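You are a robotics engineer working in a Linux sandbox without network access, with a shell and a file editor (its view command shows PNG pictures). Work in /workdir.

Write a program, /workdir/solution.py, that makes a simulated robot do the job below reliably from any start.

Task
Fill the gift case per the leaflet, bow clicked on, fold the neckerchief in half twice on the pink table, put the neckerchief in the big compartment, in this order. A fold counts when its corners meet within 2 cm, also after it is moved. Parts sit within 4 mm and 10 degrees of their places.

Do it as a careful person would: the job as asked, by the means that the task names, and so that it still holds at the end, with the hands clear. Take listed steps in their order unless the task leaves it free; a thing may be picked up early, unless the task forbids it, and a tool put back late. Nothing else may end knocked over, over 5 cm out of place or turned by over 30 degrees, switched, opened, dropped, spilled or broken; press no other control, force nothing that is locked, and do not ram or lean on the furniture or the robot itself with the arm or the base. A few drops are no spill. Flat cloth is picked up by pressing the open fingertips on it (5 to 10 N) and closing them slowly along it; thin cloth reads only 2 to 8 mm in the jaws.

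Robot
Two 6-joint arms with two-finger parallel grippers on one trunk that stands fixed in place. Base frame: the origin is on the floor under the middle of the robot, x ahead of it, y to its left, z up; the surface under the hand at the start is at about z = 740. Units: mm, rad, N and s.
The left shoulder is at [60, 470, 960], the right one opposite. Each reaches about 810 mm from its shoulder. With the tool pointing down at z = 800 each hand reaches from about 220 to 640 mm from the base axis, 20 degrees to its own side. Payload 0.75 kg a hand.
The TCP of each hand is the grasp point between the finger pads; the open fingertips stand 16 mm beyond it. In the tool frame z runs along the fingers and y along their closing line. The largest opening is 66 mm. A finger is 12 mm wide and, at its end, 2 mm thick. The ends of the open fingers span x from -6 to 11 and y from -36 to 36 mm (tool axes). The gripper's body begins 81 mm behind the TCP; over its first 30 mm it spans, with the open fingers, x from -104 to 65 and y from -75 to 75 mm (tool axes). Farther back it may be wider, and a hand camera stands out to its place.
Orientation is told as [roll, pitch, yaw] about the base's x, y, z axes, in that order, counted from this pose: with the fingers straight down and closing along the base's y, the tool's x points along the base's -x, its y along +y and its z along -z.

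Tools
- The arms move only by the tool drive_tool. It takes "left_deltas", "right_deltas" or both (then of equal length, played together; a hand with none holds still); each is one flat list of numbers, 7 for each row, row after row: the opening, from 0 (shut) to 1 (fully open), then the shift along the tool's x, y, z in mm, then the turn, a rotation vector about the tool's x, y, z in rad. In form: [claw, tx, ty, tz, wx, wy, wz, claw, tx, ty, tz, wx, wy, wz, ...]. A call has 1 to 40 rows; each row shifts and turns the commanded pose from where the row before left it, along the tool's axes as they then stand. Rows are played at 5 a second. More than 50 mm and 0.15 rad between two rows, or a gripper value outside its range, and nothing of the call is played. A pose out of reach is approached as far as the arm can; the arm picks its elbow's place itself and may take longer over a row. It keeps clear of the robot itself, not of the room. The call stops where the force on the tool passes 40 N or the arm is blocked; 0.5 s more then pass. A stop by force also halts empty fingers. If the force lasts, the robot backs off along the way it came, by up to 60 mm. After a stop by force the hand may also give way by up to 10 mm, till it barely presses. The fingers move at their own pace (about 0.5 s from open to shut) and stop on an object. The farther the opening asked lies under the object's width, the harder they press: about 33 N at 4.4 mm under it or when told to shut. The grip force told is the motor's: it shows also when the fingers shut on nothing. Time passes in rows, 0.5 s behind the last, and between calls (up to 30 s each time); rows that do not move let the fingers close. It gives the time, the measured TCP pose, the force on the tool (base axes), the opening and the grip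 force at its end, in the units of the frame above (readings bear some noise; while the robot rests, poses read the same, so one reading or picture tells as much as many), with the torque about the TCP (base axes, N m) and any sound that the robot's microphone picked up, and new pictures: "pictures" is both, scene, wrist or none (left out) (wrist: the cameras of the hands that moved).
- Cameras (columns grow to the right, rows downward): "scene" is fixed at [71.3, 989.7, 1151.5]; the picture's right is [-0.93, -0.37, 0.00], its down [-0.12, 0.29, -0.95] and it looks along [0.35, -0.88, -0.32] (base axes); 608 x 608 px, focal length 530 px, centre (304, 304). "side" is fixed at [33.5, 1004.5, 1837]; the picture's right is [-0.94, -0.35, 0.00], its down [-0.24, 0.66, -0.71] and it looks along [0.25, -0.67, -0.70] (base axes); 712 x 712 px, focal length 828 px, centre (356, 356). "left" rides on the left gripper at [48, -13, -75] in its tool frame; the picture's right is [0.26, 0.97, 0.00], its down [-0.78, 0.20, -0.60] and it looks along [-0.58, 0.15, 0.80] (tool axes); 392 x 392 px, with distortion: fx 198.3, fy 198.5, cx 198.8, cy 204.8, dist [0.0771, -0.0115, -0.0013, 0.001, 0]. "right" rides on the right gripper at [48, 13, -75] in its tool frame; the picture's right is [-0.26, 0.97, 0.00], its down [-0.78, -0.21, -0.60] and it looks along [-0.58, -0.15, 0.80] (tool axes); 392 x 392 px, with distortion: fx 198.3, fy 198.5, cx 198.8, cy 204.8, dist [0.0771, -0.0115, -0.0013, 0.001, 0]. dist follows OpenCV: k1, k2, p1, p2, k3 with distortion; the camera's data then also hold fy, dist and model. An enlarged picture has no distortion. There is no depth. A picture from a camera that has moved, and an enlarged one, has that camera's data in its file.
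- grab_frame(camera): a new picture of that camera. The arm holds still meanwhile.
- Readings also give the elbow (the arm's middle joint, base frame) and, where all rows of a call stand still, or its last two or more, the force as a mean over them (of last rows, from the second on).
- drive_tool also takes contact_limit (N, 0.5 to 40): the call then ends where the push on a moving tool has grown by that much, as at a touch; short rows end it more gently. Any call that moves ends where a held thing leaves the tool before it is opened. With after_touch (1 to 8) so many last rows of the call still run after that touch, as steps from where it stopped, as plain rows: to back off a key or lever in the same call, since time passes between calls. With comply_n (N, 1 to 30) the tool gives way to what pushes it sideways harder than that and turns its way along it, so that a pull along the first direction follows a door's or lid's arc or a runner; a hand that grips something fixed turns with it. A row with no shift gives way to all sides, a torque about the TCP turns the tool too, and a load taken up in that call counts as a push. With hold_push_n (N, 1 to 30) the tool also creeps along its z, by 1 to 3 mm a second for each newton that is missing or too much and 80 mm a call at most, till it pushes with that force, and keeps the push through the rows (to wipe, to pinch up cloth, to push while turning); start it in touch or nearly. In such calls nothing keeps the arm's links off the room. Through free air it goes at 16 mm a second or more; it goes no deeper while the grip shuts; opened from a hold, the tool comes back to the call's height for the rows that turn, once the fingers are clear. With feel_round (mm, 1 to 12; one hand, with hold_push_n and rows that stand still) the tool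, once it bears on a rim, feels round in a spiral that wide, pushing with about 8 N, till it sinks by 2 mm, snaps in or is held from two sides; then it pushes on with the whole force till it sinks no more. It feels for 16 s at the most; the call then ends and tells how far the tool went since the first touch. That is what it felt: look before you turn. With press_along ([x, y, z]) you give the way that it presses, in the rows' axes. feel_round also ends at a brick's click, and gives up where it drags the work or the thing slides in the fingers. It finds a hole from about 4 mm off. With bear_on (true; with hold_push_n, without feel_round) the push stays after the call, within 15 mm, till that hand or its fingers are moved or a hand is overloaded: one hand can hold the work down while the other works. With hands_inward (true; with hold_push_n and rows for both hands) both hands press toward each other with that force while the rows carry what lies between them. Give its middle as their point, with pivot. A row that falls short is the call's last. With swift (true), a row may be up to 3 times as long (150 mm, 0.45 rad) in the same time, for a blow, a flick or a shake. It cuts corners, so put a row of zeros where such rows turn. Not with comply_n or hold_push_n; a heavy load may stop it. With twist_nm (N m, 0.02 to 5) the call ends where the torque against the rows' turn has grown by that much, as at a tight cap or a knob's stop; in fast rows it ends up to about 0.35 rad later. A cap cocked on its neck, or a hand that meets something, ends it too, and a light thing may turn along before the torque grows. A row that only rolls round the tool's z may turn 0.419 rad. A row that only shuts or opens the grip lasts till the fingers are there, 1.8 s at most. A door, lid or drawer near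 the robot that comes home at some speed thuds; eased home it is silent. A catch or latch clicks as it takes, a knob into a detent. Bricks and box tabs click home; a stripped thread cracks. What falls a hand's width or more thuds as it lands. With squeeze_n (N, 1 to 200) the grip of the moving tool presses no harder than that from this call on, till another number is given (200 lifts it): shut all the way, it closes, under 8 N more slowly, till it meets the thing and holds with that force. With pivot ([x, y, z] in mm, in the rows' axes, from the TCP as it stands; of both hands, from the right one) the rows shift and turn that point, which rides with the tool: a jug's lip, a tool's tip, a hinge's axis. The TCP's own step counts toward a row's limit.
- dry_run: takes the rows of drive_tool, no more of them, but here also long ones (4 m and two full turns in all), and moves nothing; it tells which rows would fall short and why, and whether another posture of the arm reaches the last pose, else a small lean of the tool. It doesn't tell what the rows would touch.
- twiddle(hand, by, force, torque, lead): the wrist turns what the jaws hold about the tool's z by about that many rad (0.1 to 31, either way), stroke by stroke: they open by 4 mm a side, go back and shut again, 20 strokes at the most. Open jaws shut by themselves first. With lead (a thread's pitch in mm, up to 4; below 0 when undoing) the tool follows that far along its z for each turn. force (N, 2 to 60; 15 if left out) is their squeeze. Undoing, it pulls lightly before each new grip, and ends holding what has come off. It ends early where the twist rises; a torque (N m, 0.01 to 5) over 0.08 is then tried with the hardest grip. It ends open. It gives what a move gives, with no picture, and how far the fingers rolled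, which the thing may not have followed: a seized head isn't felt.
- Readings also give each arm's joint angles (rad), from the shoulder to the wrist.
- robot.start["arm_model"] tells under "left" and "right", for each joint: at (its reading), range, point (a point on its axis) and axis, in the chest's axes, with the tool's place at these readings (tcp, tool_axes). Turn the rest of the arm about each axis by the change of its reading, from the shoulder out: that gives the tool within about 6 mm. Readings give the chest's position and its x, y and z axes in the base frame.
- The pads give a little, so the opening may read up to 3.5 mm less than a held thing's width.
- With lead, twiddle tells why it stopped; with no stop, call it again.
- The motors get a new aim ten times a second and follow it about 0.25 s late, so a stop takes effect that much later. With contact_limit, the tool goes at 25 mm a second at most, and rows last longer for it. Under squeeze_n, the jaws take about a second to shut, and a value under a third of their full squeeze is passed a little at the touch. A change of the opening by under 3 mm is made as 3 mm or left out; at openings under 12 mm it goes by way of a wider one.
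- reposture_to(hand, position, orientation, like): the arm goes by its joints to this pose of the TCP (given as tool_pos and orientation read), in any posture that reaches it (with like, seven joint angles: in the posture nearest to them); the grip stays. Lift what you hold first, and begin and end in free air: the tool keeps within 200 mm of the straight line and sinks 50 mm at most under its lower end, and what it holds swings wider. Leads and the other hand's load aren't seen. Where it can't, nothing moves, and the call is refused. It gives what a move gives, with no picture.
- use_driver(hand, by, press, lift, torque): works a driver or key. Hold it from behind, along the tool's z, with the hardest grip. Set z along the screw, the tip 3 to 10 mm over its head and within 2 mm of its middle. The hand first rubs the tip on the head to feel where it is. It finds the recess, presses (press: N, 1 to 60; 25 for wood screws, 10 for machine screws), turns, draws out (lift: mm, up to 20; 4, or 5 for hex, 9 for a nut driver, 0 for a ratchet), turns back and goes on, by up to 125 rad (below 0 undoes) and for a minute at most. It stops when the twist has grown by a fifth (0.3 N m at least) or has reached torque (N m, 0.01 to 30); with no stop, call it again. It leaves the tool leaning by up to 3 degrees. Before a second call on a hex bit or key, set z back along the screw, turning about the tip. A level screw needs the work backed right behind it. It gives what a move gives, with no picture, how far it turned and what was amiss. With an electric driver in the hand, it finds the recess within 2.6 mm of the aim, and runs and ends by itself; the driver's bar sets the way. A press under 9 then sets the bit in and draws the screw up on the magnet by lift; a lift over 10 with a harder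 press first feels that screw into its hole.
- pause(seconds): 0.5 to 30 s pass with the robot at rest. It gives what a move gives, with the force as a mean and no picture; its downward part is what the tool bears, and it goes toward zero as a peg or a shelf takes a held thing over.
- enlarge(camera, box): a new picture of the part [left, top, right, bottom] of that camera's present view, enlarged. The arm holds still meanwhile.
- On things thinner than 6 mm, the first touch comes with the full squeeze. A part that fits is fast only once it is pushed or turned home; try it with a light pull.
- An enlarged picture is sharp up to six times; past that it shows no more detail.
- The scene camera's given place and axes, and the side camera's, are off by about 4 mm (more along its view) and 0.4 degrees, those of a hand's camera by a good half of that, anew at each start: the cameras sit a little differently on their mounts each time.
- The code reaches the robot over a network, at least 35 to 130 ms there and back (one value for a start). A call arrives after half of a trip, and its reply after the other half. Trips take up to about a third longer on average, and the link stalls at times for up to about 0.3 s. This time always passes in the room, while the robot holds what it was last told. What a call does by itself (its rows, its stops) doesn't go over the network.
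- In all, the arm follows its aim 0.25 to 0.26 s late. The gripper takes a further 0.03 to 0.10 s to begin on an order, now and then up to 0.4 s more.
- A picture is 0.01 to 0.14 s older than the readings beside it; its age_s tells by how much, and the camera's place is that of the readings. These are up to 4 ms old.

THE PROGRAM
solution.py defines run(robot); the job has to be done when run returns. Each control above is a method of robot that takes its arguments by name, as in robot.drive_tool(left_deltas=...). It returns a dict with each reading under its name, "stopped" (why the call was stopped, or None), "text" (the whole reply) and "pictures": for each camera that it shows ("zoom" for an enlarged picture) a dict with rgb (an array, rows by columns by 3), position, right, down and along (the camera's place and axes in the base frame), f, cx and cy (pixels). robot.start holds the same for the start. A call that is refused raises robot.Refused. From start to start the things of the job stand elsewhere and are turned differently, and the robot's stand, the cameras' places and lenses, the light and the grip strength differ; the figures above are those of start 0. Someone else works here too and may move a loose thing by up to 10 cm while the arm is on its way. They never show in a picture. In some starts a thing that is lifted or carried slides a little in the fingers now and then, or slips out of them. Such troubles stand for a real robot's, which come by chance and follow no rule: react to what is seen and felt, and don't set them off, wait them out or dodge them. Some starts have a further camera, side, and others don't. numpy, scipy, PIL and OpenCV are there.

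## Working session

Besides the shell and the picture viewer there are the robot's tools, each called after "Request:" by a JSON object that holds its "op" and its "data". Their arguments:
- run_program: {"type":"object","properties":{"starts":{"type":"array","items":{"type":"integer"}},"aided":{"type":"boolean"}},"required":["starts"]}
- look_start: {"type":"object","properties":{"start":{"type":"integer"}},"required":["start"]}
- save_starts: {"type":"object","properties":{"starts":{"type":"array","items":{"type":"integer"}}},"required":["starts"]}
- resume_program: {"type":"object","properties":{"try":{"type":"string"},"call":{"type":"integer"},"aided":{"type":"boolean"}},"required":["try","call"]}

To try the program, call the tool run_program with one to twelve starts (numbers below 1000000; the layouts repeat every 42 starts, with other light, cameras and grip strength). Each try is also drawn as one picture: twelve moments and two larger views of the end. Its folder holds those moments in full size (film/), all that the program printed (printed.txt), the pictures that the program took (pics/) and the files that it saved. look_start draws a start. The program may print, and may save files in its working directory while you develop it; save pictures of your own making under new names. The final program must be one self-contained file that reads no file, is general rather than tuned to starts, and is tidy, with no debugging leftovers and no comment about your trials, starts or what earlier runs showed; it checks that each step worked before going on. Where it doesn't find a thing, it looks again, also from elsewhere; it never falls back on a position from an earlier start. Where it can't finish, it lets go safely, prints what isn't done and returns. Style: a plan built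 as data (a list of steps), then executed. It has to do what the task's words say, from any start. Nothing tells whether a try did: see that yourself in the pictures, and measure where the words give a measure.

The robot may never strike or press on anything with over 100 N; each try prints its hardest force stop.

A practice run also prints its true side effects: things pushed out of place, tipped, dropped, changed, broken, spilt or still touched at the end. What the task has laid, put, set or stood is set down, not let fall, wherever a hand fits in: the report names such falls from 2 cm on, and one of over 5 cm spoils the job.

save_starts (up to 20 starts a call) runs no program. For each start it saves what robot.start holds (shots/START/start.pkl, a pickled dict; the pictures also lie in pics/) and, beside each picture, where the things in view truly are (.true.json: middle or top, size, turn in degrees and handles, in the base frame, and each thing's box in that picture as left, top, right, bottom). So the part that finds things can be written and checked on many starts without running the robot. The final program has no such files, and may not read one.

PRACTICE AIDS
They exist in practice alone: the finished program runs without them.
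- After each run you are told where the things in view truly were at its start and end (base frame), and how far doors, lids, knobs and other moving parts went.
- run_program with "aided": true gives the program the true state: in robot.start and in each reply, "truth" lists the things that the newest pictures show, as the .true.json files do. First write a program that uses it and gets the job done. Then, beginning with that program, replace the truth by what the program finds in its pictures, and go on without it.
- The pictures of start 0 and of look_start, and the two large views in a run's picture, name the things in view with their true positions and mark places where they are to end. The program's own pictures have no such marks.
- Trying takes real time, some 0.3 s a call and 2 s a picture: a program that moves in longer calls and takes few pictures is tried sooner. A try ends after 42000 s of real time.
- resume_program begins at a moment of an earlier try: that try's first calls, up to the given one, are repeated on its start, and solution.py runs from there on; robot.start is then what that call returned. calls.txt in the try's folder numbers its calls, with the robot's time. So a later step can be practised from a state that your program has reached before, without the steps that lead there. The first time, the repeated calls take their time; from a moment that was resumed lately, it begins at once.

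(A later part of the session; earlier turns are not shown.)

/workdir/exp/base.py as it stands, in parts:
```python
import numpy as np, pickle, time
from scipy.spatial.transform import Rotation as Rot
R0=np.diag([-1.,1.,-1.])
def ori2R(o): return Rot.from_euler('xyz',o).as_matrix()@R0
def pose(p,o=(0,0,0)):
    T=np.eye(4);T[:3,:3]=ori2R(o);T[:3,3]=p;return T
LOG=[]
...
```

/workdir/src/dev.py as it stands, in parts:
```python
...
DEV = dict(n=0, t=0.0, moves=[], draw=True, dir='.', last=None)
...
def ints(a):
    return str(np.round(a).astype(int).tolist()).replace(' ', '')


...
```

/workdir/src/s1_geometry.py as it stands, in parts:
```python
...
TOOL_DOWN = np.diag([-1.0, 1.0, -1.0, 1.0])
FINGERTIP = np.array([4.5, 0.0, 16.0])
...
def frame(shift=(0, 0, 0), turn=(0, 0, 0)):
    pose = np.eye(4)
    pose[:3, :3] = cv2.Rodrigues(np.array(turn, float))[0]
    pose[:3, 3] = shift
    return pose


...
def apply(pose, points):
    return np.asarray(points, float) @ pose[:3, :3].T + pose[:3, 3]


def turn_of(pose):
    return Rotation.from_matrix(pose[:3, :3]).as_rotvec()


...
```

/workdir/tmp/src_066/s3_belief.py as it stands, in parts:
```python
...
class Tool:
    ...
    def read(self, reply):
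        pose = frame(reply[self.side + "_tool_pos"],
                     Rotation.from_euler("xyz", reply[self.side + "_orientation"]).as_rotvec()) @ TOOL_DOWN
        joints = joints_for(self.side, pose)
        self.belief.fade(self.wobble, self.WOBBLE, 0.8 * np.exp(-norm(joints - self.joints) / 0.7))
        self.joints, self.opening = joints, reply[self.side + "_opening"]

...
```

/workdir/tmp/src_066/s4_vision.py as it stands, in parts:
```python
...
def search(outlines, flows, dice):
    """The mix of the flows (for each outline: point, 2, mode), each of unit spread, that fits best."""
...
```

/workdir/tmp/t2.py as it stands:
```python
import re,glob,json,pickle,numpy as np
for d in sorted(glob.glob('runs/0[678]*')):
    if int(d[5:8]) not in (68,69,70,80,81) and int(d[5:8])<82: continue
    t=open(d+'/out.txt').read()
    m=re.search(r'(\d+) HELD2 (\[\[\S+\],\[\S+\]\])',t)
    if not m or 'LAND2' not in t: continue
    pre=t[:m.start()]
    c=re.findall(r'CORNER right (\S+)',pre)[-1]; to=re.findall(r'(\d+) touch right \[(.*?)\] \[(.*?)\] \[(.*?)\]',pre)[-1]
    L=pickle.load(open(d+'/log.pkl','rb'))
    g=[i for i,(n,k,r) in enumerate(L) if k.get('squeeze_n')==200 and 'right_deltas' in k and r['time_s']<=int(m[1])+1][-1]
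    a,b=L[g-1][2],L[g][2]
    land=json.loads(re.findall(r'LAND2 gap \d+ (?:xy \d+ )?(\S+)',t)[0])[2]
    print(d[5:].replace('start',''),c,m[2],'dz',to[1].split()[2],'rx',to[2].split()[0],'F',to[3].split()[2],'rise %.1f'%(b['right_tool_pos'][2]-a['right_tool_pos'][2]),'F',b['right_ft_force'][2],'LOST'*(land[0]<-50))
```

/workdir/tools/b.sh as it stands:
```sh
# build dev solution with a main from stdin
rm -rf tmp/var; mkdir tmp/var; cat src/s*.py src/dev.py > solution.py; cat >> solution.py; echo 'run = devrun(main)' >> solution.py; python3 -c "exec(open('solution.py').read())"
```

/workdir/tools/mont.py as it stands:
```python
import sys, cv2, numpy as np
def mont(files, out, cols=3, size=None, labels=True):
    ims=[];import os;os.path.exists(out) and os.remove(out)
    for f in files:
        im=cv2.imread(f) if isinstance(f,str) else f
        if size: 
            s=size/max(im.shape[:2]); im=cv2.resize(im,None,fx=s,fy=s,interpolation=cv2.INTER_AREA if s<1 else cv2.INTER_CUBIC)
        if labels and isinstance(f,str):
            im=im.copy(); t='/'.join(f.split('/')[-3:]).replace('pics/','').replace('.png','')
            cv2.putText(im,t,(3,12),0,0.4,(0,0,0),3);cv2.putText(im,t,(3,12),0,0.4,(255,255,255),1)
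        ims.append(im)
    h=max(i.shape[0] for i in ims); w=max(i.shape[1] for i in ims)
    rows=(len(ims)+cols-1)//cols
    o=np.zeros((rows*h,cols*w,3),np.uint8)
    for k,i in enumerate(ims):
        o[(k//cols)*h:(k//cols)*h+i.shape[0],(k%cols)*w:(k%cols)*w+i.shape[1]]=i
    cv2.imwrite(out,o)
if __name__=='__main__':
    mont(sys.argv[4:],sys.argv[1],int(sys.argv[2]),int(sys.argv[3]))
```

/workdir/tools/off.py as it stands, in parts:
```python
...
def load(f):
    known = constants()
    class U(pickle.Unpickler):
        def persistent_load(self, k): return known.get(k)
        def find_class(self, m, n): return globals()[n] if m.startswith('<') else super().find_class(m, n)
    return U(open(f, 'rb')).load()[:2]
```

```bash
cd /workdir && for d in 069_start2 069_start9 080_start11 080_start16 081_start23 068_start18 081_start22; do echo == $d; grep -E "HELD2|AT[0-9]+_2|LAND2|TEST" runs/$d/out.txt | tail -6 | cut -c1-120; done; cat tmp/l.py; grep -n "def fingers" -A14 src/s2_shapes.py
```

```text
== 069_start2
125 TEST ['r', 'l'] [1.8, 1.6]
250 TEST ['r', 'l'] [1.8, 1.6]
250 HELD2 [[-15,-8,4],[-19,-21,-18]] [] 24 21
274 LAND2 gap 245 xy 245 [[3,3,3],[2,12,18],[-109,219,9]] [-22,-16] 50 0.29
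== 069_start9
131 TEST ['r', 'l'] [1.7, 1.7]
260 TEST ['r', 'l'] [1.7, 1.9]
260 HELD2 [[-7,-23,9],[-14,-16,-3]] [] 18 17
283 LAND2 gap 101 xy 95 [[0,3,7],[-16,-3,17],[-91,29,34]] [-8,-6] 35 0.23
== 080_start11
128 TEST ['r', 'l'] [1.7, 0.3]
142 TEST ['l'] [1.8]
306 TEST ['r', 'l'] [1.8, 1.7]
306 HELD2 [[-16,-12,-2],[-10,-13,-8]] [] 18 16
328 LAND2 gap 89 xy 89 [[-3,-13,0],[-36,-11,22],[-86,19,10]] [-1,6] 30 0.24
422 TEST ['r'] [2.3]
== 080_start16
132 TEST ['r', 'l'] [1.8, 1.0]
254 TEST ['r', 'l'] [1.8, 1.8]
254 HELD2 [[-7,-14,0],[-11,-21,0]] [] 24 22
275 LAND2 gap 157 xy 156 [[2,2,3],[-24,5,16],[-129,87,15]] [-6,-6] 36 0.23
388 TEST ['r'] [1.9]
== 081_start23
317 HELD2 [[-12,-12,1],[-12,-25,7]] []
318 AT50_2 [[-11,-12,0],[-15,-22,7]]
321 AT120_2 [[-10,-12,0],[-8,-22,10]]
324 AT210_2 [[-9,-12,-1],[-14,-21,8]]
339 LAND2 gap 31 xy 28 [[-4,5,5],[-23,17,10],[-17,12,23]] [-7,-14] 26 0.24
460 TEST ['r'] [2.2]
== 068_start18
128 TEST ['r', 'l'] [1.7, 1.4]
254 TEST ['r', 'l'] [1.9, 1.7]
254 HELD2 [[-5,-16,0],[-13,-21,1]] [] 14 18
274 LAND2 gap 34 xy 30 [[-5,0,16],[-30,-4,10],[-28,-8,18]] [-3,1] 20 0.23
388 TEST ['r'] [2.3]
== 081_start22
256 HELD2 [[-6,-16,1],[-1,-23,1]] []
258 AT50_2 [[-6,-17,1],[-1,-23,1]]
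261 AT120_2 [[-6,-17,0],[-1,-23,1]]
264 AT210_2 [[-7,-19,1],[-1,-23,0]]
277 LAND2 gap 31 xy 27 [[1,3,0],[-26,0,15],[-21,-4,13]] [0,-3] 20 0.23
394 TEST ['r'] [3.2]
import pickle,sys,numpy as np
np.set_printoptions(precision=2,suppress=True,linewidth=200)
d,a,b=sys.argv[1],float(sys.argv[2]),float(sys.argv[3])
L=pickle.load(open(f'runs/{d}/log.pkl','rb'))
for i,(n,k,r) in enumerate(L):
    if a<=r.get('time_s',-1)<=b and n not in('grab_frame','enlarge'):
        s=[x for x in('left','right') if x+'_deltas' in k or k.get('hand')==x]
        print(i,n,r['time_s'],[len(k.get(x+'_deltas',[]))//7 for x in s],r['stopped'])
        for x in s: print('    ',x,r[x+'_tool_pos'],r[x+'_orientation'],r[x+'_opening'],r[x+'_ft_force'],r[x+'_joint angles'])
105:def fingers(opening):
106-    """Both fingers in the tool frame."""
107-    blade = np.vstack([block((-0.65, 9.7), (0, 0.25), (16,)), block((20.1,), (3.7, 22.5), (-35,)),
108-                       block((-25.9,), (7, 11), (-55,))])
109-    knuckle = np.vstack([block((21.4 + 7.1 * np.cos(a),), (9.6, 25), (-48.8 + 7.1 * np.sin(a),))
110-                         for a in np.radians([-10, 20, 50, 80, 110, 150, 200])])
111-    root = np.vstack([block((28.2,), (9.1, 26), (-49.8,)), block((-29,), (6, 25), (-55, -70)),
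112-                      block((23,), (9.1, 27), (-70,))])
113-    return Shape([((points + (0, opening / 2, 0)) * (1, side, 1), colour) for side in (1, -1)
114-                  for points, colour in ((blade, "black"), (knuckle, "black"), (root, None))])
115-
116-
117-# The case's frame lies on the table under its middle; x points to the wall with pin and clip.
118-FLOOR, RIM, PIN_X, CLIP_Y = 6.0, 36.0, 138.6, -60.0
119-CASE = Shape([(block((-135, 135), (-100, 100), (0, FLOOR)), "cream"),
```

```bash
cd /workdir && cat > tmp/gi.py <<'E'
import re,pickle,sys
for d in sys.argv[1:]:
    t=open('runs/'+d+'/out.txt').read()
    m=re.search(r'(\d+) HELD2 ',t)
    L=pickle.load(open('runs/'+d+'/log.pkl','rb'))
    g=[i for i,(n,k,r) in enumerate(L) if k.get('squeeze_n')==200 and 'right_deltas' in k and r['time_s']<=int(m[1])+1][-1]
    print(d,g,[(i,L[i][0][:5],len(L[i][1].get('right_deltas',[]))//7,len(L[i][1].get('left_deltas',[]))//7,L[i][2].get('time_s')) for i in range(g-12,g+12)])
E
python3 tmp/gi.py 080_start16 080_start11 069_start2; grep -n "" runs/080_start16/calls.txt | sed -n 1,4p | cut -c1-150; sed -n 1,125p src/s3_belief.py | grep -n "class Tool" -A62
```

```text
080_start16 143 [(131, 'grab_', 0, 0, None), (132, 'drive', 0, 33, 237.3), (133, 'grab_', 0, 0, None), (134, 'grab_', 0, 0, None), (135, 'drive', 4, 0, 238.9), (136, 'drive', 3, 0, 240.1), (137, 'drive', 6, 0, 241.8), (138, 'drive', 5, 0, 243.4), (139, 'drive', 0, 3, 244.8), (140, 'drive', 0, 4, 246.2), (141, 'drive', 0, 5, 247.7), (142, 'drive', 0, 5, 249.3), (143, 'drive', 15, 15, 252.9), (144, 'drive', 5, 5, 254.5), (145, 'grab_', 0, 0, None), (146, 'drive', 5, 5, 256.1), (147, 'drive', 10, 10, 258.7), (148, 'drive', 11, 11, 261.4), (149, 'grab_', 0, 0, None), (150, 'grab_', 0, 0, None), (151, 'grab_',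 0, 0, None), (152, 'grab_', 0, 0, None), (153, 'drive', 9, 9, 264.3), (154, 'drive', 7, 7, 266.3)]
080_start11 180 [(168, 'grab_', 0, 0, None), (169, 'grab_', 0, 0, None), (170, 'drive', 5, 0, 289.1), (171, 'drive', 4, 0, 290.5), (172, 'drive', 2, 0, 291.4), (173, 'drive', 5, 0, 293.0), (174, 'drive', 5, 0, 294.6), (175, 'drive', 0, 3, 295.8), (176, 'drive', 0, 4, 297.1), (177, 'drive', 0, 2, 298.1), (178, 'drive', 0, 5, 299.7), (179, 'drive', 0, 5, 301.3), (180, 'drive', 15, 15, 304.9), (181, 'drive', 5, 5, 306.4), (182, 'grab_', 0, 0, None), (183, 'drive', 5, 5, 308.1), (184, 'drive', 10, 10, 310.7), (185, 'drive', 11, 11, 313.4), (186, 'grab_', 0, 0, None), (187, 'grab_', 0, 0, None), (188, 'grab_', 0, 0, None), (189, 'grab_', 0, 0, None), (190, 'drive', 8, 8, 316.2), (191, 'drive', 7, 7, 318.2)]
069_start2 144 [(132, 'grab_', 0, 0, None), (133, 'grab_', 0, 0, None), (134, 'drive', 4, 0, 232.4), (135, 'drive', 3, 0, 233.6), (136, 'drive', 5, 0, 235.2), (137, 'drive', 5, 0, 236.8), (138, 'drive', 0, 3, 238.0), (139, 'drive', 0, 4, 239.4), (140, 'drive', 0, 2, 240.3), (141, 'drive', 0, 5, 241.9), (142, 'drive', 0, 5, 243.5), (143, 'drive', 15, 15, 245.4), (144, 'drive', 12, 12, 248.5), (145, 'drive', 5, 5, 250.1), (146, 'repos', 0, 0, 250.8), (147, 'repos', 0, 0, 251.7), (148, 'grab_', 0, 0, None), (149, 'drive', 5, 5, 253.3), (150, 'drive', 10, 10, 255.9), (151, 'drive', 11, 11, 258.7), (152, 'grab_', 0, 0, None), (153, 'grab_', 0, 0, None), (154, 'grab_', 0, 0, None), (155, 'grab_', 0, 0, None)]
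1:1 0.9 s reposture_to
2:2 1.7 s reposture_to
3:3 5.8 s drive_tool
4:4 8.0 s drive_tool
80:class Tool:
81-    """Where a hand truly is: its joint readings, corrected for their offsets and a displaced mount."""
82-    WOBBLE = (0.5, 0.5, 0.4, 0.0025, 0.0025, 0.002)
83-
84-    def __init__(self, belief, side):
85-        self.belief, self.side = belief, side
86-        self.offsets = belief.add([0.03, 0.025, 0.025, 0.04, 0.04, 0.04])
87-        self.mount = Node(belief, None, frame(SHOULDERS[side]), (9, 9, 5, 0.008, 0.008, 0))
88-        self.wobble = belief.add(self.WOBBLE)
89-        self.joints, self.opening = np.zeros(6), FULL_OPENING
90-
91-    def read(self, reply):
92-        pose = frame(reply[self.side + "_tool_pos"],
93-                     Rotation.from_euler("xyz", reply[self.side + "_orientation"]).as_rotvec()) @ TOOL_DOWN
94-        joints = joints_for(self.side, pose)
95-        self.belief.fade(self.wobble, self.WOBBLE, 0.8 * np.exp(-norm(joints - self.joints) / 0.7))
96-        self.joints, self.opening = joints, reply[self.side + "_opening"]
97-
98-    def errors(self):
99-        """The corrections at the arm's foot, in its joints and at its tip."""
100-        mean = self.belief.mean
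101-        return (self.mount.local() @ frame(-SHOULDERS[self.side]), mean[self.offsets],
102-                frame(*mean[self.wobble].reshape(2, 3)))
103-
104-    def frames(self):
105-        foot, offsets, tip = self.errors()
106-        frames = [foot @ f for f in link_frames(self.side, self.joints + offsets)]
107-        return frames[:-1] + [frames[-1] @ tip]
108-
109-    def pose(self):
110-        return self.frames()[-1]
111-
112-    def motions(self):
113-        frames, motions = self.frames(), self.mount.motions()
114-        motions[:, self.offsets] = twists(*joint_axes(frames))
115-        motions[:, self.wobble] = free_twists(frames[-1][:3, :3], frames[-1][:3, 3])
116-        return motions
117-
118-    def feel_height(self, point, surprise):
119-        """Takes in that this point of the hand is so much higher than was believed."""
120-        self.belief.measure(np.r_[UP, np.cross(point, UP)] @ self.motions(), surprise, 0.7)
121-
122-    def readings_at(self, pose):
123-        """What the joints read when the hand truly is at pose."""
124-        foot, offsets, tip = self.errors()
125-        return joints_for(self.side, inv(foot) @ pose @ inv(tip)) - offsets
```

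```bash
cd /workdir && cat > tmp/rep.py <<'E'
def main(robot):
    import glob
    for d, g in (('080_start16', 143), ('080_start11', 180), ('069_start9', 0)):
        L = pickle.load(open('/workdir/runs/%s/log.pkl' % d, 'rb'))
        if norm(np.subtract(L[g - 1][2]['right_tool_pos'], robot.start['right_tool_pos'])) < 2:
            break
    def pose(r):
        return frame(r['right_tool_pos'], Rotation.from_euler('xyz', r['right_orientation']).as_rotvec()) @ TOOL_DOWN
    old = new = pose(robot.start)
    def corners(tag, r):
        t = [t for t in robot.grab_frame(camera='right')['truth'] if t['name'] == 'neckerchief']
        c = np.array(t[0]['own_corners']) - apply(pose(r), FINGERTIP)
        print(d, tag, ints(c[np.argsort(norm(c, axis=1))[:2]]), r['right_opening'], r['right_ft_force'])
    corners('before', robot.start)
    calls = [k for n, k, r in L[g:] if n == 'drive_tool'][:5]
    for i, k in enumerate(calls):
        rows = np.reshape(k['right_deltas'], (-1, 7)).copy()
        for j, row in enumerate(rows):
            old = old @ frame(row[1:4], row[4:])
            s = j / (len(rows) - 1)
            want = CHANGE(old, s) if i == 0 else old
            step = inv(new) @ want; new = want
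            row[1:4], row[4:] = step[:3, 3], turn_of(step)
        r = robot.drive_tool(**{**k, 'right_deltas': rows.ravel().tolist()})
        if i in (0, 1, 4):
            corners(i, r)
E
(echo 'CHANGE = lambda p, s: raised(p, -4 * min(1, 2 * s))'; cat tmp/rep.py) | sh tools/b.sh
```

```text
(no output)
```

Request:
{"op": "resume_program", "data": {"try": "080_start16", "call": 142, "aided": true}}

```text
start 16: the program ran to its end; ended at 262 s after 9 calls; force stops 0; side effects: wg scarf is still touched; picture: runs/082_start16/film.png
truly, at the start (base frame, mm): long divider middle [415.0, 202.0, 765.0], turned 0.0 degrees; short divider middle [285.0, 333.0, 765.0], turned -90.0 degrees; short divider middle [285.0, 297.0, 765.0], turned -90.0 degrees; short divider middle [285.0, 261.0, 765.0], turned -90.0 degrees; greeting card middle [285.0, 369.0, 767.0], turned 0.0 degrees; soap box middle [508.0, 410.0, 779.0], turned 126.0 degrees; rose water bottle middle [402.0, 344.0, 785.0], turned 85.0 degrees; amber oil bottle middle [355.0, 276.0, 785.0], turned -100.0 degrees; incense box middle [328.0, 470.0, 779.0], turned -150.0 degrees; red bow middle [488.0, 261.0, 752.0], turned -70.0 degrees; neckerchief middle [410.0, -336.0, 740.0], its own corners [[236.0, -170.0, 740.0], [244.0, -510.0, 740.0], [584.0, -502.0, 740.0], [576.0, -162.0, 740.0]], 100% lying open; pink table top [580.0, -70.0, 740.0], turned -90.0 degrees; big compartment top [447.0, 45.0, 746.0], turned -90.0 degrees; gift case middle [415.0, 45.0, 765.0], turned -90.0 degrees
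truly, at the end (base frame, mm): long divider middle [415.0, 202.0, 765.0], turned 0.0 degrees; short divider middle [285.0, 333.0, 765.0], turned -90.0 degrees; short divider middle [285.0, 297.0, 765.0], turned -90.0 degrees; short divider middle [285.0, 261.0, 765.0], turned -90.0 degrees; greeting card middle [285.0, 369.0, 767.0], turned 0.0 degrees; soap box middle [508.0, 410.0, 779.0], turned 126.0 degrees; rose water bottle middle [402.0, 344.0, 785.0], turned 85.0 degrees; amber oil bottle middle [355.0, 276.0, 785.0], turned -100.0 degrees; incense box middle [328.0, 470.0, 779.0], turned -150.0 degrees; red bow middle [488.0, 261.0, 752.0], turned -70.0 degrees; neckerchief middle [348.0, -183.0, 833.0], its own corners [[445.0, -245.0, 747.0], [319.0, -246.0, 950.0], [327.0, -254.0, 951.0], [449.0, -246.0, 740.0]], 21% lying open; big compartment top [427.0, 66.0, 746.0], turned -90.0 degrees; gift case middle [396.0, 66.0, 765.0], turned -90.0 degrees
```

Request:
{"op": "resume_program", "data": {"try": "080_start11", "call": 179, "aided": true}}

```text
start 11: the program ran to its end; ended at 313 s after 9 calls; force stops 1, the hardest at 59 N; side effects: wg scarf is still touched; picture: runs/083_start11/film.png
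truly, at the start (base frame, mm): long divider middle [415.0, 202.0, 765.0], turned 0.0 degrees; short divider middle [285.0, 333.0, 765.0], turned -90.0 degrees; short divider middle [285.0, 297.0, 765.0], turned -90.0 degrees; short divider middle [285.0, 261.0, 765.0], turned -90.0 degrees; greeting card middle [285.0, 369.0, 767.0], turned 0.0 degrees; soap box middle [551.0, 257.0, 779.0], turned 176.0 degrees; rose water bottle middle [300.0, 423.0, 785.0], turned -16.0 degrees; amber oil bottle middle [443.0, 290.0, 785.0], turned -166.0 degrees; incense box middle [514.0, 453.0, 779.0], turned 153.0 degrees; red bow middle [519.0, 362.0, 752.0], turned -11.0 degrees; neckerchief middle [414.0, -343.0, 740.0], its own corners [[303.0, -130.0, 740.0], [201.0, -454.0, 740.0], [525.0, -556.0, 740.0], [627.0, -232.0, 740.0]], 100% lying open; pink table top [580.0, -70.0, 740.0], turned -90.0 degrees; big compartment top [447.0, 45.0, 746.0], turned -90.0 degrees; gift case middle [415.0, 45.0, 765.0], turned -90.0 degrees; gift case leaflet middle [750.0, 93.0, 873.0], turned -73.0 degrees
truly, at the end (base frame, mm): long divider middle [415.0, 202.0, 765.0], turned 0.0 degrees; short divider middle [285.0, 333.0, 765.0], turned -90.0 degrees; short divider middle [285.0, 297.0, 765.0], turned -90.0 degrees; short divider middle [285.0, 261.0, 765.0], turned -90.0 degrees; greeting card middle [285.0, 369.0, 767.0], turned 0.0 degrees; soap box middle [551.0, 257.0, 779.0], turned 176.0 degrees; rose water bottle middle [300.0, 423.0, 785.0], turned -16.0 degrees; amber oil bottle middle [443.0, 290.0, 785.0], turned -166.0 degrees; incense box middle [514.0, 453.0, 779.0], turned 153.0 degrees; red bow middle [519.0, 362.0, 752.0], turned -11.0 degrees;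 neckerchief middle [353.0, -173.0, 825.0], its own corners [[447.0, -243.0, 740.0], [316.0, -234.0, 957.0], [319.0, -202.0, 869.0], [453.0, -235.0, 740.0]], 26% lying open; pink table top [580.0, -70.0, 740.0], turned -90.0 degrees; big compartment top [426.0, 66.0, 746.0], turned -90.0 degrees; gift case middle [395.0, 66.0, 765.0], turned -90.0 degrees
```

```bash
cd /workdir; cat runs/08[23]_*/out.txt
```

```text
080_start16 before [[-1,-25,6],[-3,-27,-2]] 37.4 [2.2, 2.6, 11.3]
080_start16 0 [[-3,-13,1],[4,-21,4]] 1.8 [-2.1, -0.6, 13.5]
080_start16 1 [[-3,-13,2],[6,-23,4]] 1.8 [-2.5, -0.6, 1.3]
080_start16 4 [[-1,-17,3],[7,-25,4]] 1.8 [-0.3, 1.2, -2.3]
real 76.11587047576904 cpu 0.680687857
080_start11 before [[-10,-14,-2],[-5,-22,2]] 38.1 [3.3, 2.9, 9.3]
080_start11 0 [[2,-10,-1],[-11,-13,0]] 1.6 [-2.2, -2.0, 1.4]
080_start11 1 [[-11,-12,-1],[-8,-17,-17]] 1.6 [-2.1, -2.0, 1.7]
080_start11 4 [[-7,-14,7],[-4,18,-81]] 1.6 [-0.2, 0.8, -1.8]
real 66.98219037055969 cpu 0.826763394
```

```bash
cd /workdir && python3 - <<'E'
import pickle
L=pickle.load(open('runs/083_start11/log.pkl','rb'))
for n,k,r in L[:4]:
    if n!='grab_frame': print(n, r['text'][:1100],'\n--')
E
grep -B12 -A1 HELD2 runs/080_start11/out.txt | cut -c1-150
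```

```text
start time_s: 301.3
left_tool_pos: [307.6, -152.5, 759.8]
left_orientation: [-0.086, -0.475, -1.159]
left_ft_force: [-1.5, 6.3, 14.7]
left_torque: [-0.08, 0.22, -0.01]
left_opening: 37.4
left_finger_force: 0.0
left_joint angles: [1.168, 1.119, 0.0, 0.792, 0.117, 0.759, -0.079]
left_elbow: [176.0, 198.1, 1037.0]
right_tool_pos: [321.5, -265.5, 758.1]
right_orientation: [0.028, 0.024, -1.43]
right_ft_force: [3.3, 2.9, 9.3]
right_torque: [-0.09, 0.19, 0.01]
right_opening: 38.1
right_finger_force: 0.2
right_joint angles: [0.66, 0.393, 0.0, 2.206, 0.017, 0.506, 2.075]
right_elbow: [194.1, -366.0, 1213.9]
left joints allow a turn about the tool's z of: [2.967, -3.142]
chest position: [-0.2, 0.2, 960.0]
chest axes: [[1.0, 0.0, 0.0002], [0.0, 1.0, -0.0002], [-0.0002, 0.0002, 1.0]] 
--
drive_tool time_s: 303.9
left_tool_pos: [298.4, -154.3, 760.4]
left_orientation: [-0.012, -0.482, -1.21]
left_ft_force: [-2.4, 5.3, 0.0]
left_torque: [-0.07, -0.09, 0.0]
left_opening: 1.7
left_finger_force: 33.7
left_joint angles: [1.201, 1.103, 0.0, 0.824, 0.024, 0.735, -0.026]
left_elbow: [165.9, 195.0, 1042.1]
right_tool_pos: [311.1, -267.9, 758.3]
right_orientation: [0.072, 0.007, -1.402]
right_ft_force: [-2.2, -2.0, 1.4]
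right_torque: [0.08, -0.09, 0.0]
right_opening: 1.6
right_finger_force: 33.1
right_joint angles: [0.696, 0.363, 0.0, 2.267, -0.066, 0.445, 2.157]
right_elbow: [184.9, -366.0, 1219.2]
left joints allow a turn about the tool's z of: [2.967, -2.967]
right joints allow a turn about the tool's z of: [0.873, -5.236]
chest position: [0.0, 0.0, 960.0]
chest axes: [[1.0, 0.0001, 0.0], [-0.0001, 1.0, 0.0], [0.0, 0.0, 1.0]]
stops so far: 1, the hardest at 59 N
stopped in row 11 (right hand): the force on the tool passed its limit at 59 N (the readings are from after the stop); the commanded pose is now the measured one 
--
258 STAGE [-23.2  -8.9] 1.74
264 settle 1 [-1.2  0.1 -0.3] [4.  4.7 4.2]
267 touch right [1.1 1.1 1.3] [ 6.9 -6.6 -6.8] [-1.4 -0.8  5.1]
277 OUTLINE [ 464.5 -184.8] 12.84 [328.3 159.4] [345.2 163.1]
277 STAGE [1.  1.3] 0.24
280 CORNER right [[1,-4,6],[-2,7,0]]
287 CORNER left []
291 settle 1 [ 1.5  0.8 -0.4] [-0.5 -7.8 -0.6]
295 touch right [ 1.1 -0.9  0.3] [-9.4  4.2 -1.6] [ 2.6  2.7 12.1]
298 settle 1 [-0.2  1.   0. ] [ 2.4  3.4 -4.6]
301 touch left [ 2.8 -1.6 -0.1] [-7.3 -3.6 -5. ] [-2.4  6.4 15.2]
306 TEST ['r', 'l'] [1.8, 1.7]
306 HELD2 [[-16,-12,-2],[-10,-13,-8]] [] 18 16
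313 SEEN left []
```

View /workdir/runs/083_start11/film.png

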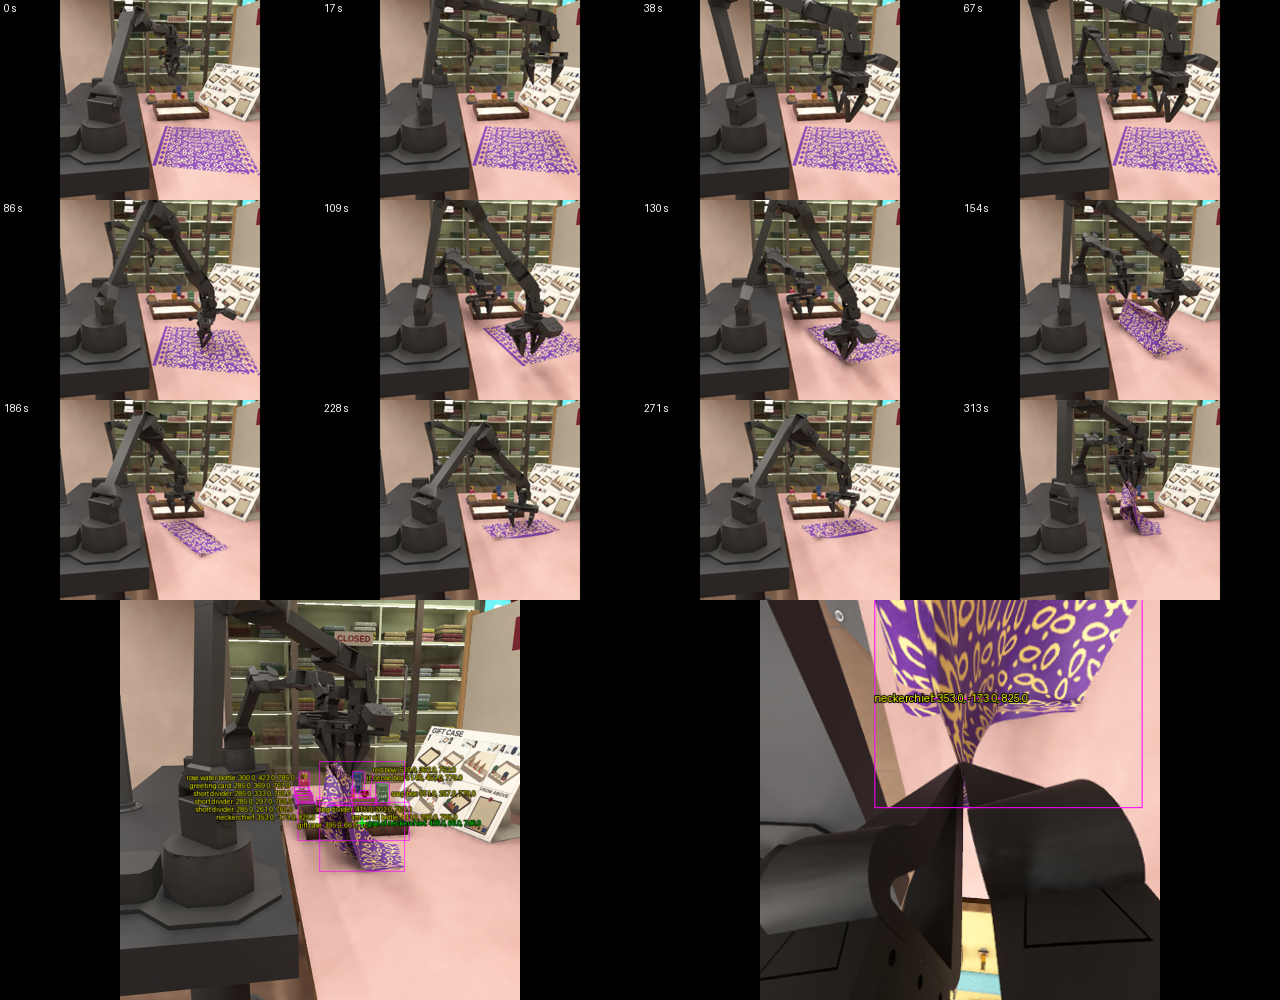

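```bash
cd /workdir && python3 - <<'E'
s=open('tmp/rep.py').read()
s=s.replace("""        r = robot.drive_tool(**{**k, 'right_deltas': rows.ravel().tolist()})
""","""        if i == 0 and SPLIT:
            pics(0, robot.start)
            for a, b in zip(SPLIT, SPLIT[1:]):
                r = robot.drive_tool(**{**k, 'right_deltas': rows[a:b].ravel().tolist(), 'left_deltas': k['left_deltas'][7 * a:7 * b]})
                corners('row %d' % b, r); pics(b, r)
            continue
        r = robot.drive_tool(**{**k, 'right_deltas': rows.ravel().tolist()})
""")
s=s.replace("    corners('before'","""    def pics(n, r):
        p = robot.grab_frame(camera='scene')['pictures']['scene'] if 'sc' not in DEV else DEV['sc']; DEV['sc'] = p
        q = apply(pose(robot.start), FINGERTIP) - p['position']; u = [int(p[c] + p['f'] * (q @ p[a]) / (q @ p['along'])) for c, a in (('cx', 'right'), ('cy', 'down'))]
        for cam, box in (('right', [130, 110, 270, 250]), ('scene', [u[0] - 36, u[1] - 40, u[0] + 36, u[1] + 32])):
            cv2.imwrite('%s%02d.jpg' % (cam, n), robot.enlarge(camera=cam, box=box)['pictures']['zoom']['rgb'][..., ::-1])
    corners('before'""")
s=s.replace("ints(c[np.argsort(norm(c, axis=1))[:2]])","ints(c[1:3]), ints(apply(pose(r), FINGERTIP) * 10)")
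open('tmp/rep.py','w').write(s)
E
(echo 'CHANGE = lambda p, s: p; SPLIT = (0, 3, 5, 7, 9, 15)'; cat tmp/rep.py) | sh tools/b.sh
```

```text
(no output)
```

Request:
{"op": "resume_program", "data": {"try": "080_start11", "call": 179, "aided": true}}

```text
start 11: the program ran to its end; ended at 319 s after 30 calls; force stops 0; side effects: wg scarf is still touched; picture: runs/084_start11/film.png
truly, at the start (base frame, mm): long divider middle [415.0, 202.0, 765.0], turned 0.0 degrees; short divider middle [285.0, 333.0, 765.0], turned -90.0 degrees; short divider middle [285.0, 297.0, 765.0], turned -90.0 degrees; short divider middle [285.0, 261.0, 765.0], turned -90.0 degrees; greeting card middle [285.0, 369.0, 767.0], turned 0.0 degrees; soap box middle [551.0, 257.0, 779.0], turned 176.0 degrees; rose water bottle middle [300.0, 423.0, 785.0], turned -16.0 degrees; amber oil bottle middle [443.0, 290.0, 785.0], turned -166.0 degrees; incense box middle [514.0, 453.0, 779.0], turned 153.0 degrees; red bow middle [519.0, 362.0, 752.0], turned -11.0 degrees; neckerchief middle [414.0, -343.0, 740.0], its own corners [[303.0, -130.0, 740.0], [201.0, -454.0, 740.0], [525.0, -556.0, 740.0], [627.0, -232.0, 740.0]], 100% lying open; pink table top [580.0, -70.0, 740.0], turned -90.0 degrees; big compartment top [447.0, 45.0, 746.0], turned -90.0 degrees; gift case middle [415.0, 45.0, 765.0], turned -90.0 degrees; gift case leaflet middle [750.0, 93.0, 873.0], turned -73.0 degrees
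truly, at the end (base frame, mm): long divider middle [415.0, 202.0, 765.0], turned 0.0 degrees; short divider middle [285.0, 333.0, 765.0], turned -90.0 degrees; short divider middle [285.0, 297.0, 765.0], turned -90.0 degrees; short divider middle [285.0, 261.0, 765.0], turned -90.0 degrees; greeting card middle [285.0, 369.0, 767.0], turned 0.0 degrees; soap box middle [551.0, 257.0, 779.0], turned 176.0 degrees; rose water bottle middle [300.0, 423.0, 785.0], turned -16.0 degrees; amber oil bottle middle [443.0, 290.0, 785.0], turned -166.0 degrees; incense box middle [514.0, 453.0, 779.0], turned 153.0 degrees; red bow middle [519.0, 362.0, 752.0], turned -11.0 degrees; neckerchief middle [345.0, -176.0, 832.0], its own corners [[445.0, -222.0, 740.0], [308.0, -234.0, 948.0], [322.0, -235.0, 947.0], [450.0, -216.0, 740.0]], 22% lying open; pink table top [580.0, -70.0, 740.0], turned -90.0 degrees; big compartment top [426.0, 66.0, 746.0], turned -90.0 degrees; gift case middle [395.0, 66.0, 765.0], turned -90.0 degrees
```

```bash
cd /workdir && cat runs/084_*/out.txt; python3 tools/mont.py tmp/m.png 6 260 runs/084_*/right*.jpg runs/084_*/scene*.jpg
```

```text
080_start11 before [[-5,-22,2],[-10,-14,-2]] [3213,-2606,7422] 38.1 [3.3, 2.9, 9.3]
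080_start11 row 3 [[-7,-24,2],[-13,-16,-2]] [3186,-2612,7419] 32.5 [-1.4, -1.0, 18.6]
080_start11 row 5 [[-9,-23,0],[-9,-15,-2]] [3175,-2612,7418] 27.8 [-1.7, -1.2, 3.3]
080_start11 row 7 [[-14,-21,2],[-7,-12,-2]] [3208,-2603,7422] 21.1 [1.4, -0.7, 1.5]
080_start11 row 9 [[-15,-18,-1],[-4,-11,-2]] [3242,-2601,7419] 15.0 [1.5, -0.1, 5.6]
080_start11 row 15 [[-10,-13,-1],[2,-9,-1]] [3253,-2604,7418] 2.0 [0.8, 0.8, 2.0]
080_start11 1 [[-11,-12,-2],[2,-11,-1]] [3260,-2571,7570] 2.0 [-2.9, -1.8, 1.1]
080_start11 4 [[-10,-10,0],[4,-11,-1]] [3183,-2243,9481] 2.0 [-0.8, 0.8, -2.7]
real 93.15141344070435 cpu 0.585719132
```

View /workdir/tmp/m.png

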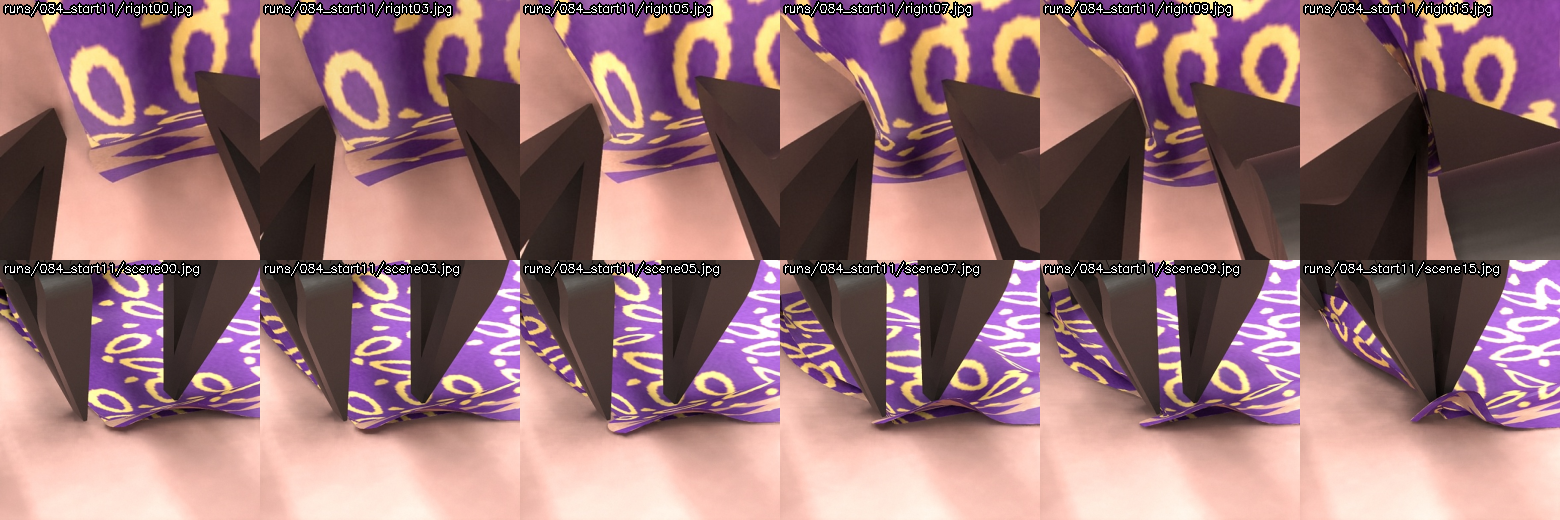

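```bash
cd /workdir && python3 - <<'E'
s=open('tmp/t2.py').read()
s=s[:s.index("    print(d[5:]")]+"""    from scipy.spatial.transform import Rotation as R
    tip=lambda r:np.array(r['right_tool_pos'])+R.from_euler('xyz',r['right_orientation']).apply((-4.5,0,-16))
    ax=R.from_euler('xyz',a['right_orientation']).apply((0,1,0))
    print(d[5:].replace('start',''),c,m[2],'dx %.1f'%((tip(b)-tip(a))@ax),'x0',to[1].split()[0],'F',b['right_ft_force'],'LOST'*(land[0]<-50))
"""
open('tmp/t2.py','w').write(s)
E
python3 tmp/t2.py
```

```text
068_17 [[5,13,1],[0,-4,0]] [[0,-5,1],[-8,-19,12]] dx 13.5 x0 -0.6 F [0.7, 0.6, 2.8] 
068_18 [[0,-2,3],[-5,-4,0]] [[-5,-16,0],[-13,-21,1]] dx 6.8 x0 -0.5 F [0.5, 2.3, 1.9] 
068_47 [[5,-5,8],[-4,1,0]] [[-12,-21,11],[-3,-20,3]] dx 5.2 x0 0.8 F [0.1, 1.4, 6.2] 
068_5 [[2,-2,1],[-2,0,0]] [[-5,-12,1],[-1,-22,3]] dx 7.1 x0 -0.6 F [0.2, 1.2, 5.4] 
068_51 [[7,-3,10],[-4,0,0]] [[-4,-28,11],[-3,-21,4]] dx 6.6 x0 -0.5 F [-0.6, 1.0, 3.3] 
068_9 [[1,-3,2],[-6,-2,0]] [[-6,-13,4],[-2,-21,3]] dx 6.7 x0 0.2 F [0.6, 1.2, 1.2] 
069_17 [[1,-2,5],[-3,-3,0]] [[-9,-19,3],[-2,-24,1]] dx 4.4 x0 -0.5 F [-0.3, 1.2, 6.8] 
069_2 [[0,-3,6],[-4,-1,0]] [[-15,-8,4],[-19,-21,-18]] dx 3.6 x0 0.6 F [2.7, 2.0, 0.0] LOST
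069_4 [[2,-2,6],[-4,3,0]] [[-5,-23,13],[-3,-19,2]] dx 4.7 x0 1.6 F [0.6, 0.9, -0.6] 
069_47 [[1,-1,7],[-3,-1,0]] [[-7,-16,-1],[-3,-20,0]] dx 6.6 x0 -1.1 F [-1.1, 1.2, 7.9] 
069_9 [[2,-3,6],[-6,1,0]] [[-7,-23,9],[-14,-16,-3]] dx 7.7 x0 -0.9 F [1.3, 0.7, -0.1] LOST
080_11 [[1,-4,6],[-2,7,0]] [[-16,-12,-2],[-10,-13,-8]] dx 5.0 x0 1.1 F [0.9, 1.4, 1.2] LOST
080_15 [[2,-3,6],[-4,-1,0]] [[-9,-20,7],[-2,-21,4]] dx 5.7 x0 0.1 F [0.0, 1.0, 5.8] 
080_16 [[4,-2,7],[1,-2,0]] [[-7,-14,0],[-11,-21,0]] dx 4.7 x0 -0.1 F [1.1, 1.3, 1.5] LOST
080_19 [[5,-2,7],[-3,1,0]] [[-9,-15,3],[-1,-20,2]] dx 4.2 x0 -0.5 F [0.9, 2.2, 3.6] 
080_3 [[6,-1,8],[-3,2,0]] [[-7,-18,0],[-2,-19,4]] dx 6.0 x0 -1.6 F [0.1, 0.7, 4.3] 
080_7 [[4,-4,5],[-1,0,0]] [[-3,-13,-1],[-3,-21,0]] dx 5.6 x0 0.6 F [0.9, 1.3, 4.7] 
081_20 [[4,-1,7],[-2,3,0]] [[-3,-12,0],[-2,-18,0]] dx 6.3 x0 0.8 F [1.8, 1.3, 4.9] 
081_21 [[3,0,13],[-2,-2,0]] [[-5,-14,1],[-4,-21,-2]] dx 7.1 x0 -1.2 F [0.9, 0.9, 5.3] 
081_22 [[5,-3,4],[0,-2,0]] [[-6,-16,1],[-1,-23,1]] dx 3.9 x0 0.5 F [-0.7, 0.0, 7.0] 
081_23 [[-3,-1,5],[-4,-5,0]] [[-12,-12,1],[-12,-25,7]] dx 6.2 x0 -0.6 F [0.8, 0.5, 7.4] 
081_24 [[1,-2,2],[-4,0,0]] [[-7,-19,2],[-2,-19,2]] dx 6.5 x0 -0.3 F [1.0, 0.4, 1.7] 
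081_26 [[2,-2,7],[-2,1,0]] [[-8,-14,1],[-2,-21,2]] dx 5.3 x0 -0.5 F [-0.7, 0.8, 7.0] 
```

```bash
cd /workdir && (echo 'CHANGE = lambda p, s: raised(p, -2 * np.clip((s - 0.2) / 0.55, 0, 1)); SPLIT = ()'; cat tmp/rep.py) | sh tools/b.sh
```

```text
(no output)
```

Request:
{"op": "resume_program", "data": {"try": "080_start11", "call": 179, "aided": true}}

```text
start 11: the program ran to its end; ended at 314 s after 9 calls; force stops 0; side effects: wg scarf is still touched; picture: runs/085_start11/film.png
truly, at the start (base frame, mm): long divider middle [415.0, 202.0, 765.0], turned 0.0 degrees; short divider middle [285.0, 333.0, 765.0], turned -90.0 degrees; short divider middle [285.0, 297.0, 765.0], turned -90.0 degrees; short divider middle [285.0, 261.0, 765.0], turned -90.0 degrees; greeting card middle [285.0, 369.0, 767.0], turned 0.0 degrees; soap box middle [551.0, 257.0, 779.0], turned 176.0 degrees; rose water bottle middle [300.0, 423.0, 785.0], turned -16.0 degrees; amber oil bottle middle [443.0, 290.0, 785.0], turned -166.0 degrees; incense box middle [514.0, 453.0, 779.0], turned 153.0 degrees; red bow middle [519.0, 362.0, 752.0], turned -11.0 degrees; neckerchief middle [414.0, -343.0, 740.0], its own corners [[303.0, -130.0, 740.0], [201.0, -454.0, 740.0], [525.0, -556.0, 740.0], [627.0, -232.0, 740.0]], 100% lying open; pink table top [580.0, -70.0, 740.0], turned -90.0 degrees; big compartment top [447.0, 45.0, 746.0], turned -90.0 degrees; gift case middle [415.0, 45.0, 765.0], turned -90.0 degrees; gift case leaflet middle [750.0, 93.0, 873.0], turned -73.0 degrees
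truly, at the end (base frame, mm): long divider middle [415.0, 202.0, 765.0], turned 0.0 degrees; short divider middle [285.0, 333.0, 765.0], turned -90.0 degrees; short divider middle [285.0, 297.0, 765.0], turned -90.0 degrees; short divider middle [285.0, 261.0, 765.0], turned -90.0 degrees; greeting card middle [285.0, 369.0, 767.0], turned 0.0 degrees; soap box middle [551.0, 257.0, 779.0], turned 176.0 degrees; rose water bottle middle [300.0, 423.0, 785.0], turned -16.0 degrees; amber oil bottle middle [443.0, 290.0, 785.0], turned -166.0 degrees; incense box middle [514.0, 453.0, 779.0], turned 153.0 degrees; red bow middle [519.0, 362.0, 752.0], turned -11.0 degrees; neckerchief middle [348.0, -173.0, 830.0], its own corners [[447.0, -228.0, 740.0], [309.0, -238.0, 950.0], [321.0, -227.0, 920.0], [449.0, -219.0, 740.0]], 24% lying open; pink table top [580.0, -70.0, 740.0], turned -90.0 degrees; big compartment top [426.0, 66.0, 746.0], turned -90.0 degrees; gift case middle [395.0, 66.0, 765.0], turned -90.0 degrees
```

Request:
{"op": "resume_program", "data": {"try": "080_start16", "call": 142, "aided": true}}

```text
start 16: the program ran to its end; ended at 262 s after 9 calls; force stops 0; side effects: wg scarf is still touched; picture: runs/086_start16/film.png
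truly, at the start (base frame, mm): long divider middle [415.0, 202.0, 765.0], turned 0.0 degrees; short divider middle [285.0, 333.0, 765.0], turned -90.0 degrees; short divider middle [285.0, 297.0, 765.0], turned -90.0 degrees; short divider middle [285.0, 261.0, 765.0], turned -90.0 degrees; greeting card middle [285.0, 369.0, 767.0], turned 0.0 degrees; soap box middle [508.0, 410.0, 779.0], turned 126.0 degrees; rose water bottle middle [402.0, 344.0, 785.0], turned 85.0 degrees; amber oil bottle middle [355.0, 276.0, 785.0], turned -100.0 degrees; incense box middle [328.0, 470.0, 779.0], turned -150.0 degrees; red bow middle [488.0, 261.0, 752.0], turned -70.0 degrees; neckerchief middle [410.0, -336.0, 740.0], its own corners [[236.0, -170.0, 740.0], [244.0, -510.0, 740.0], [584.0, -502.0, 740.0], [576.0, -162.0, 740.0]], 100% lying open; pink table top [580.0, -70.0, 740.0], turned -90.0 degrees; big compartment top [447.0, 45.0, 746.0], turned -90.0 degrees; gift case middle [415.0, 45.0, 765.0], turned -90.0 degrees
truly, at the end (base frame, mm): long divider middle [415.0, 202.0, 765.0], turned 0.0 degrees; short divider middle [285.0, 333.0, 765.0], turned -90.0 degrees; short divider middle [285.0, 297.0, 765.0], turned -90.0 degrees; short divider middle [285.0, 261.0, 765.0], turned -90.0 degrees; greeting card middle [285.0, 369.0, 767.0], turned 0.0 degrees; soap box middle [508.0, 410.0, 779.0], turned 126.0 degrees; rose water bottle middle [402.0, 344.0, 785.0], turned 85.0 degrees; amber oil bottle middle [355.0, 276.0, 785.0], turned -100.0 degrees; incense box middle [328.0, 470.0, 779.0], turned -150.0 degrees; red bow middle [488.0, 261.0, 752.0], turned -70.0 degrees; neckerchief middle [348.0, -181.0, 833.0], its own corners [[449.0, -236.0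, 747.0], [325.0, -252.0, 951.0], [326.0, -255.0, 947.0], [453.0, -236.0, 740.0]], 22% lying open; pink table top [580.0, -70.0, 740.0], turned -90.0 degrees; big compartment top [427.0, 66.0, 746.0], turned -90.0 degrees; gift case middle [396.0, 66.0, 765.0], turned -90.0 degrees
```

```bash
cd /workdir; cat runs/08[56]_*/out.txt; grep -h "force on the tool" runs/0[5-8]*/out.txt | cut -c1-150 | head -20
```

```text
080_start11 before [[-5,-22,2],[-10,-14,-2]] [3213,-2606,7422] 38.1 [3.3, 2.9, 9.3]
080_start11 0 [[-12,-12,-1],[2,-8,-2]] [3275,-2599,7416] 1.6 [0.8, 0.3, 8.2]
080_start11 1 [[-12,-11,1],[-3,-9,-3]] [3270,-2597,7560] 1.6 [-2.2, -2.0, 1.8]
080_start11 4 [[-10,-11,2],[2,0,-28]] [3192,-2273,9476] 1.6 [-0.2, 1.3, -1.8]
real 65.43335318565369 cpu 0.402308626
080_start16 before [[-1,-25,6],[-3,-27,-2]] [3249,-2727,7416] 37.4 [2.2, 2.6, 11.3]
080_start16 0 [[1,-18,1],[2,-22,-1]] [3306,-2710,7419] 1.8 [-0.8, 1.7, 8.3]
080_start16 1 [[0,-18,2],[3,-23,-1]] [3327,-2701,7557] 1.8 [-2.3, 0.1, 0.5]
080_start16 4 [[5,-22,3],[6,-25,-1]] [3203,-2304,9477] 1.8 [-0.6, 2.2, -2.1]
real 80.74672746658325 cpu 0.497848282
735 STOP ['stopped in row 12 (right hand): the force on the tool passed its limit at 55 N (the readings are from after the stop); the command']
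```

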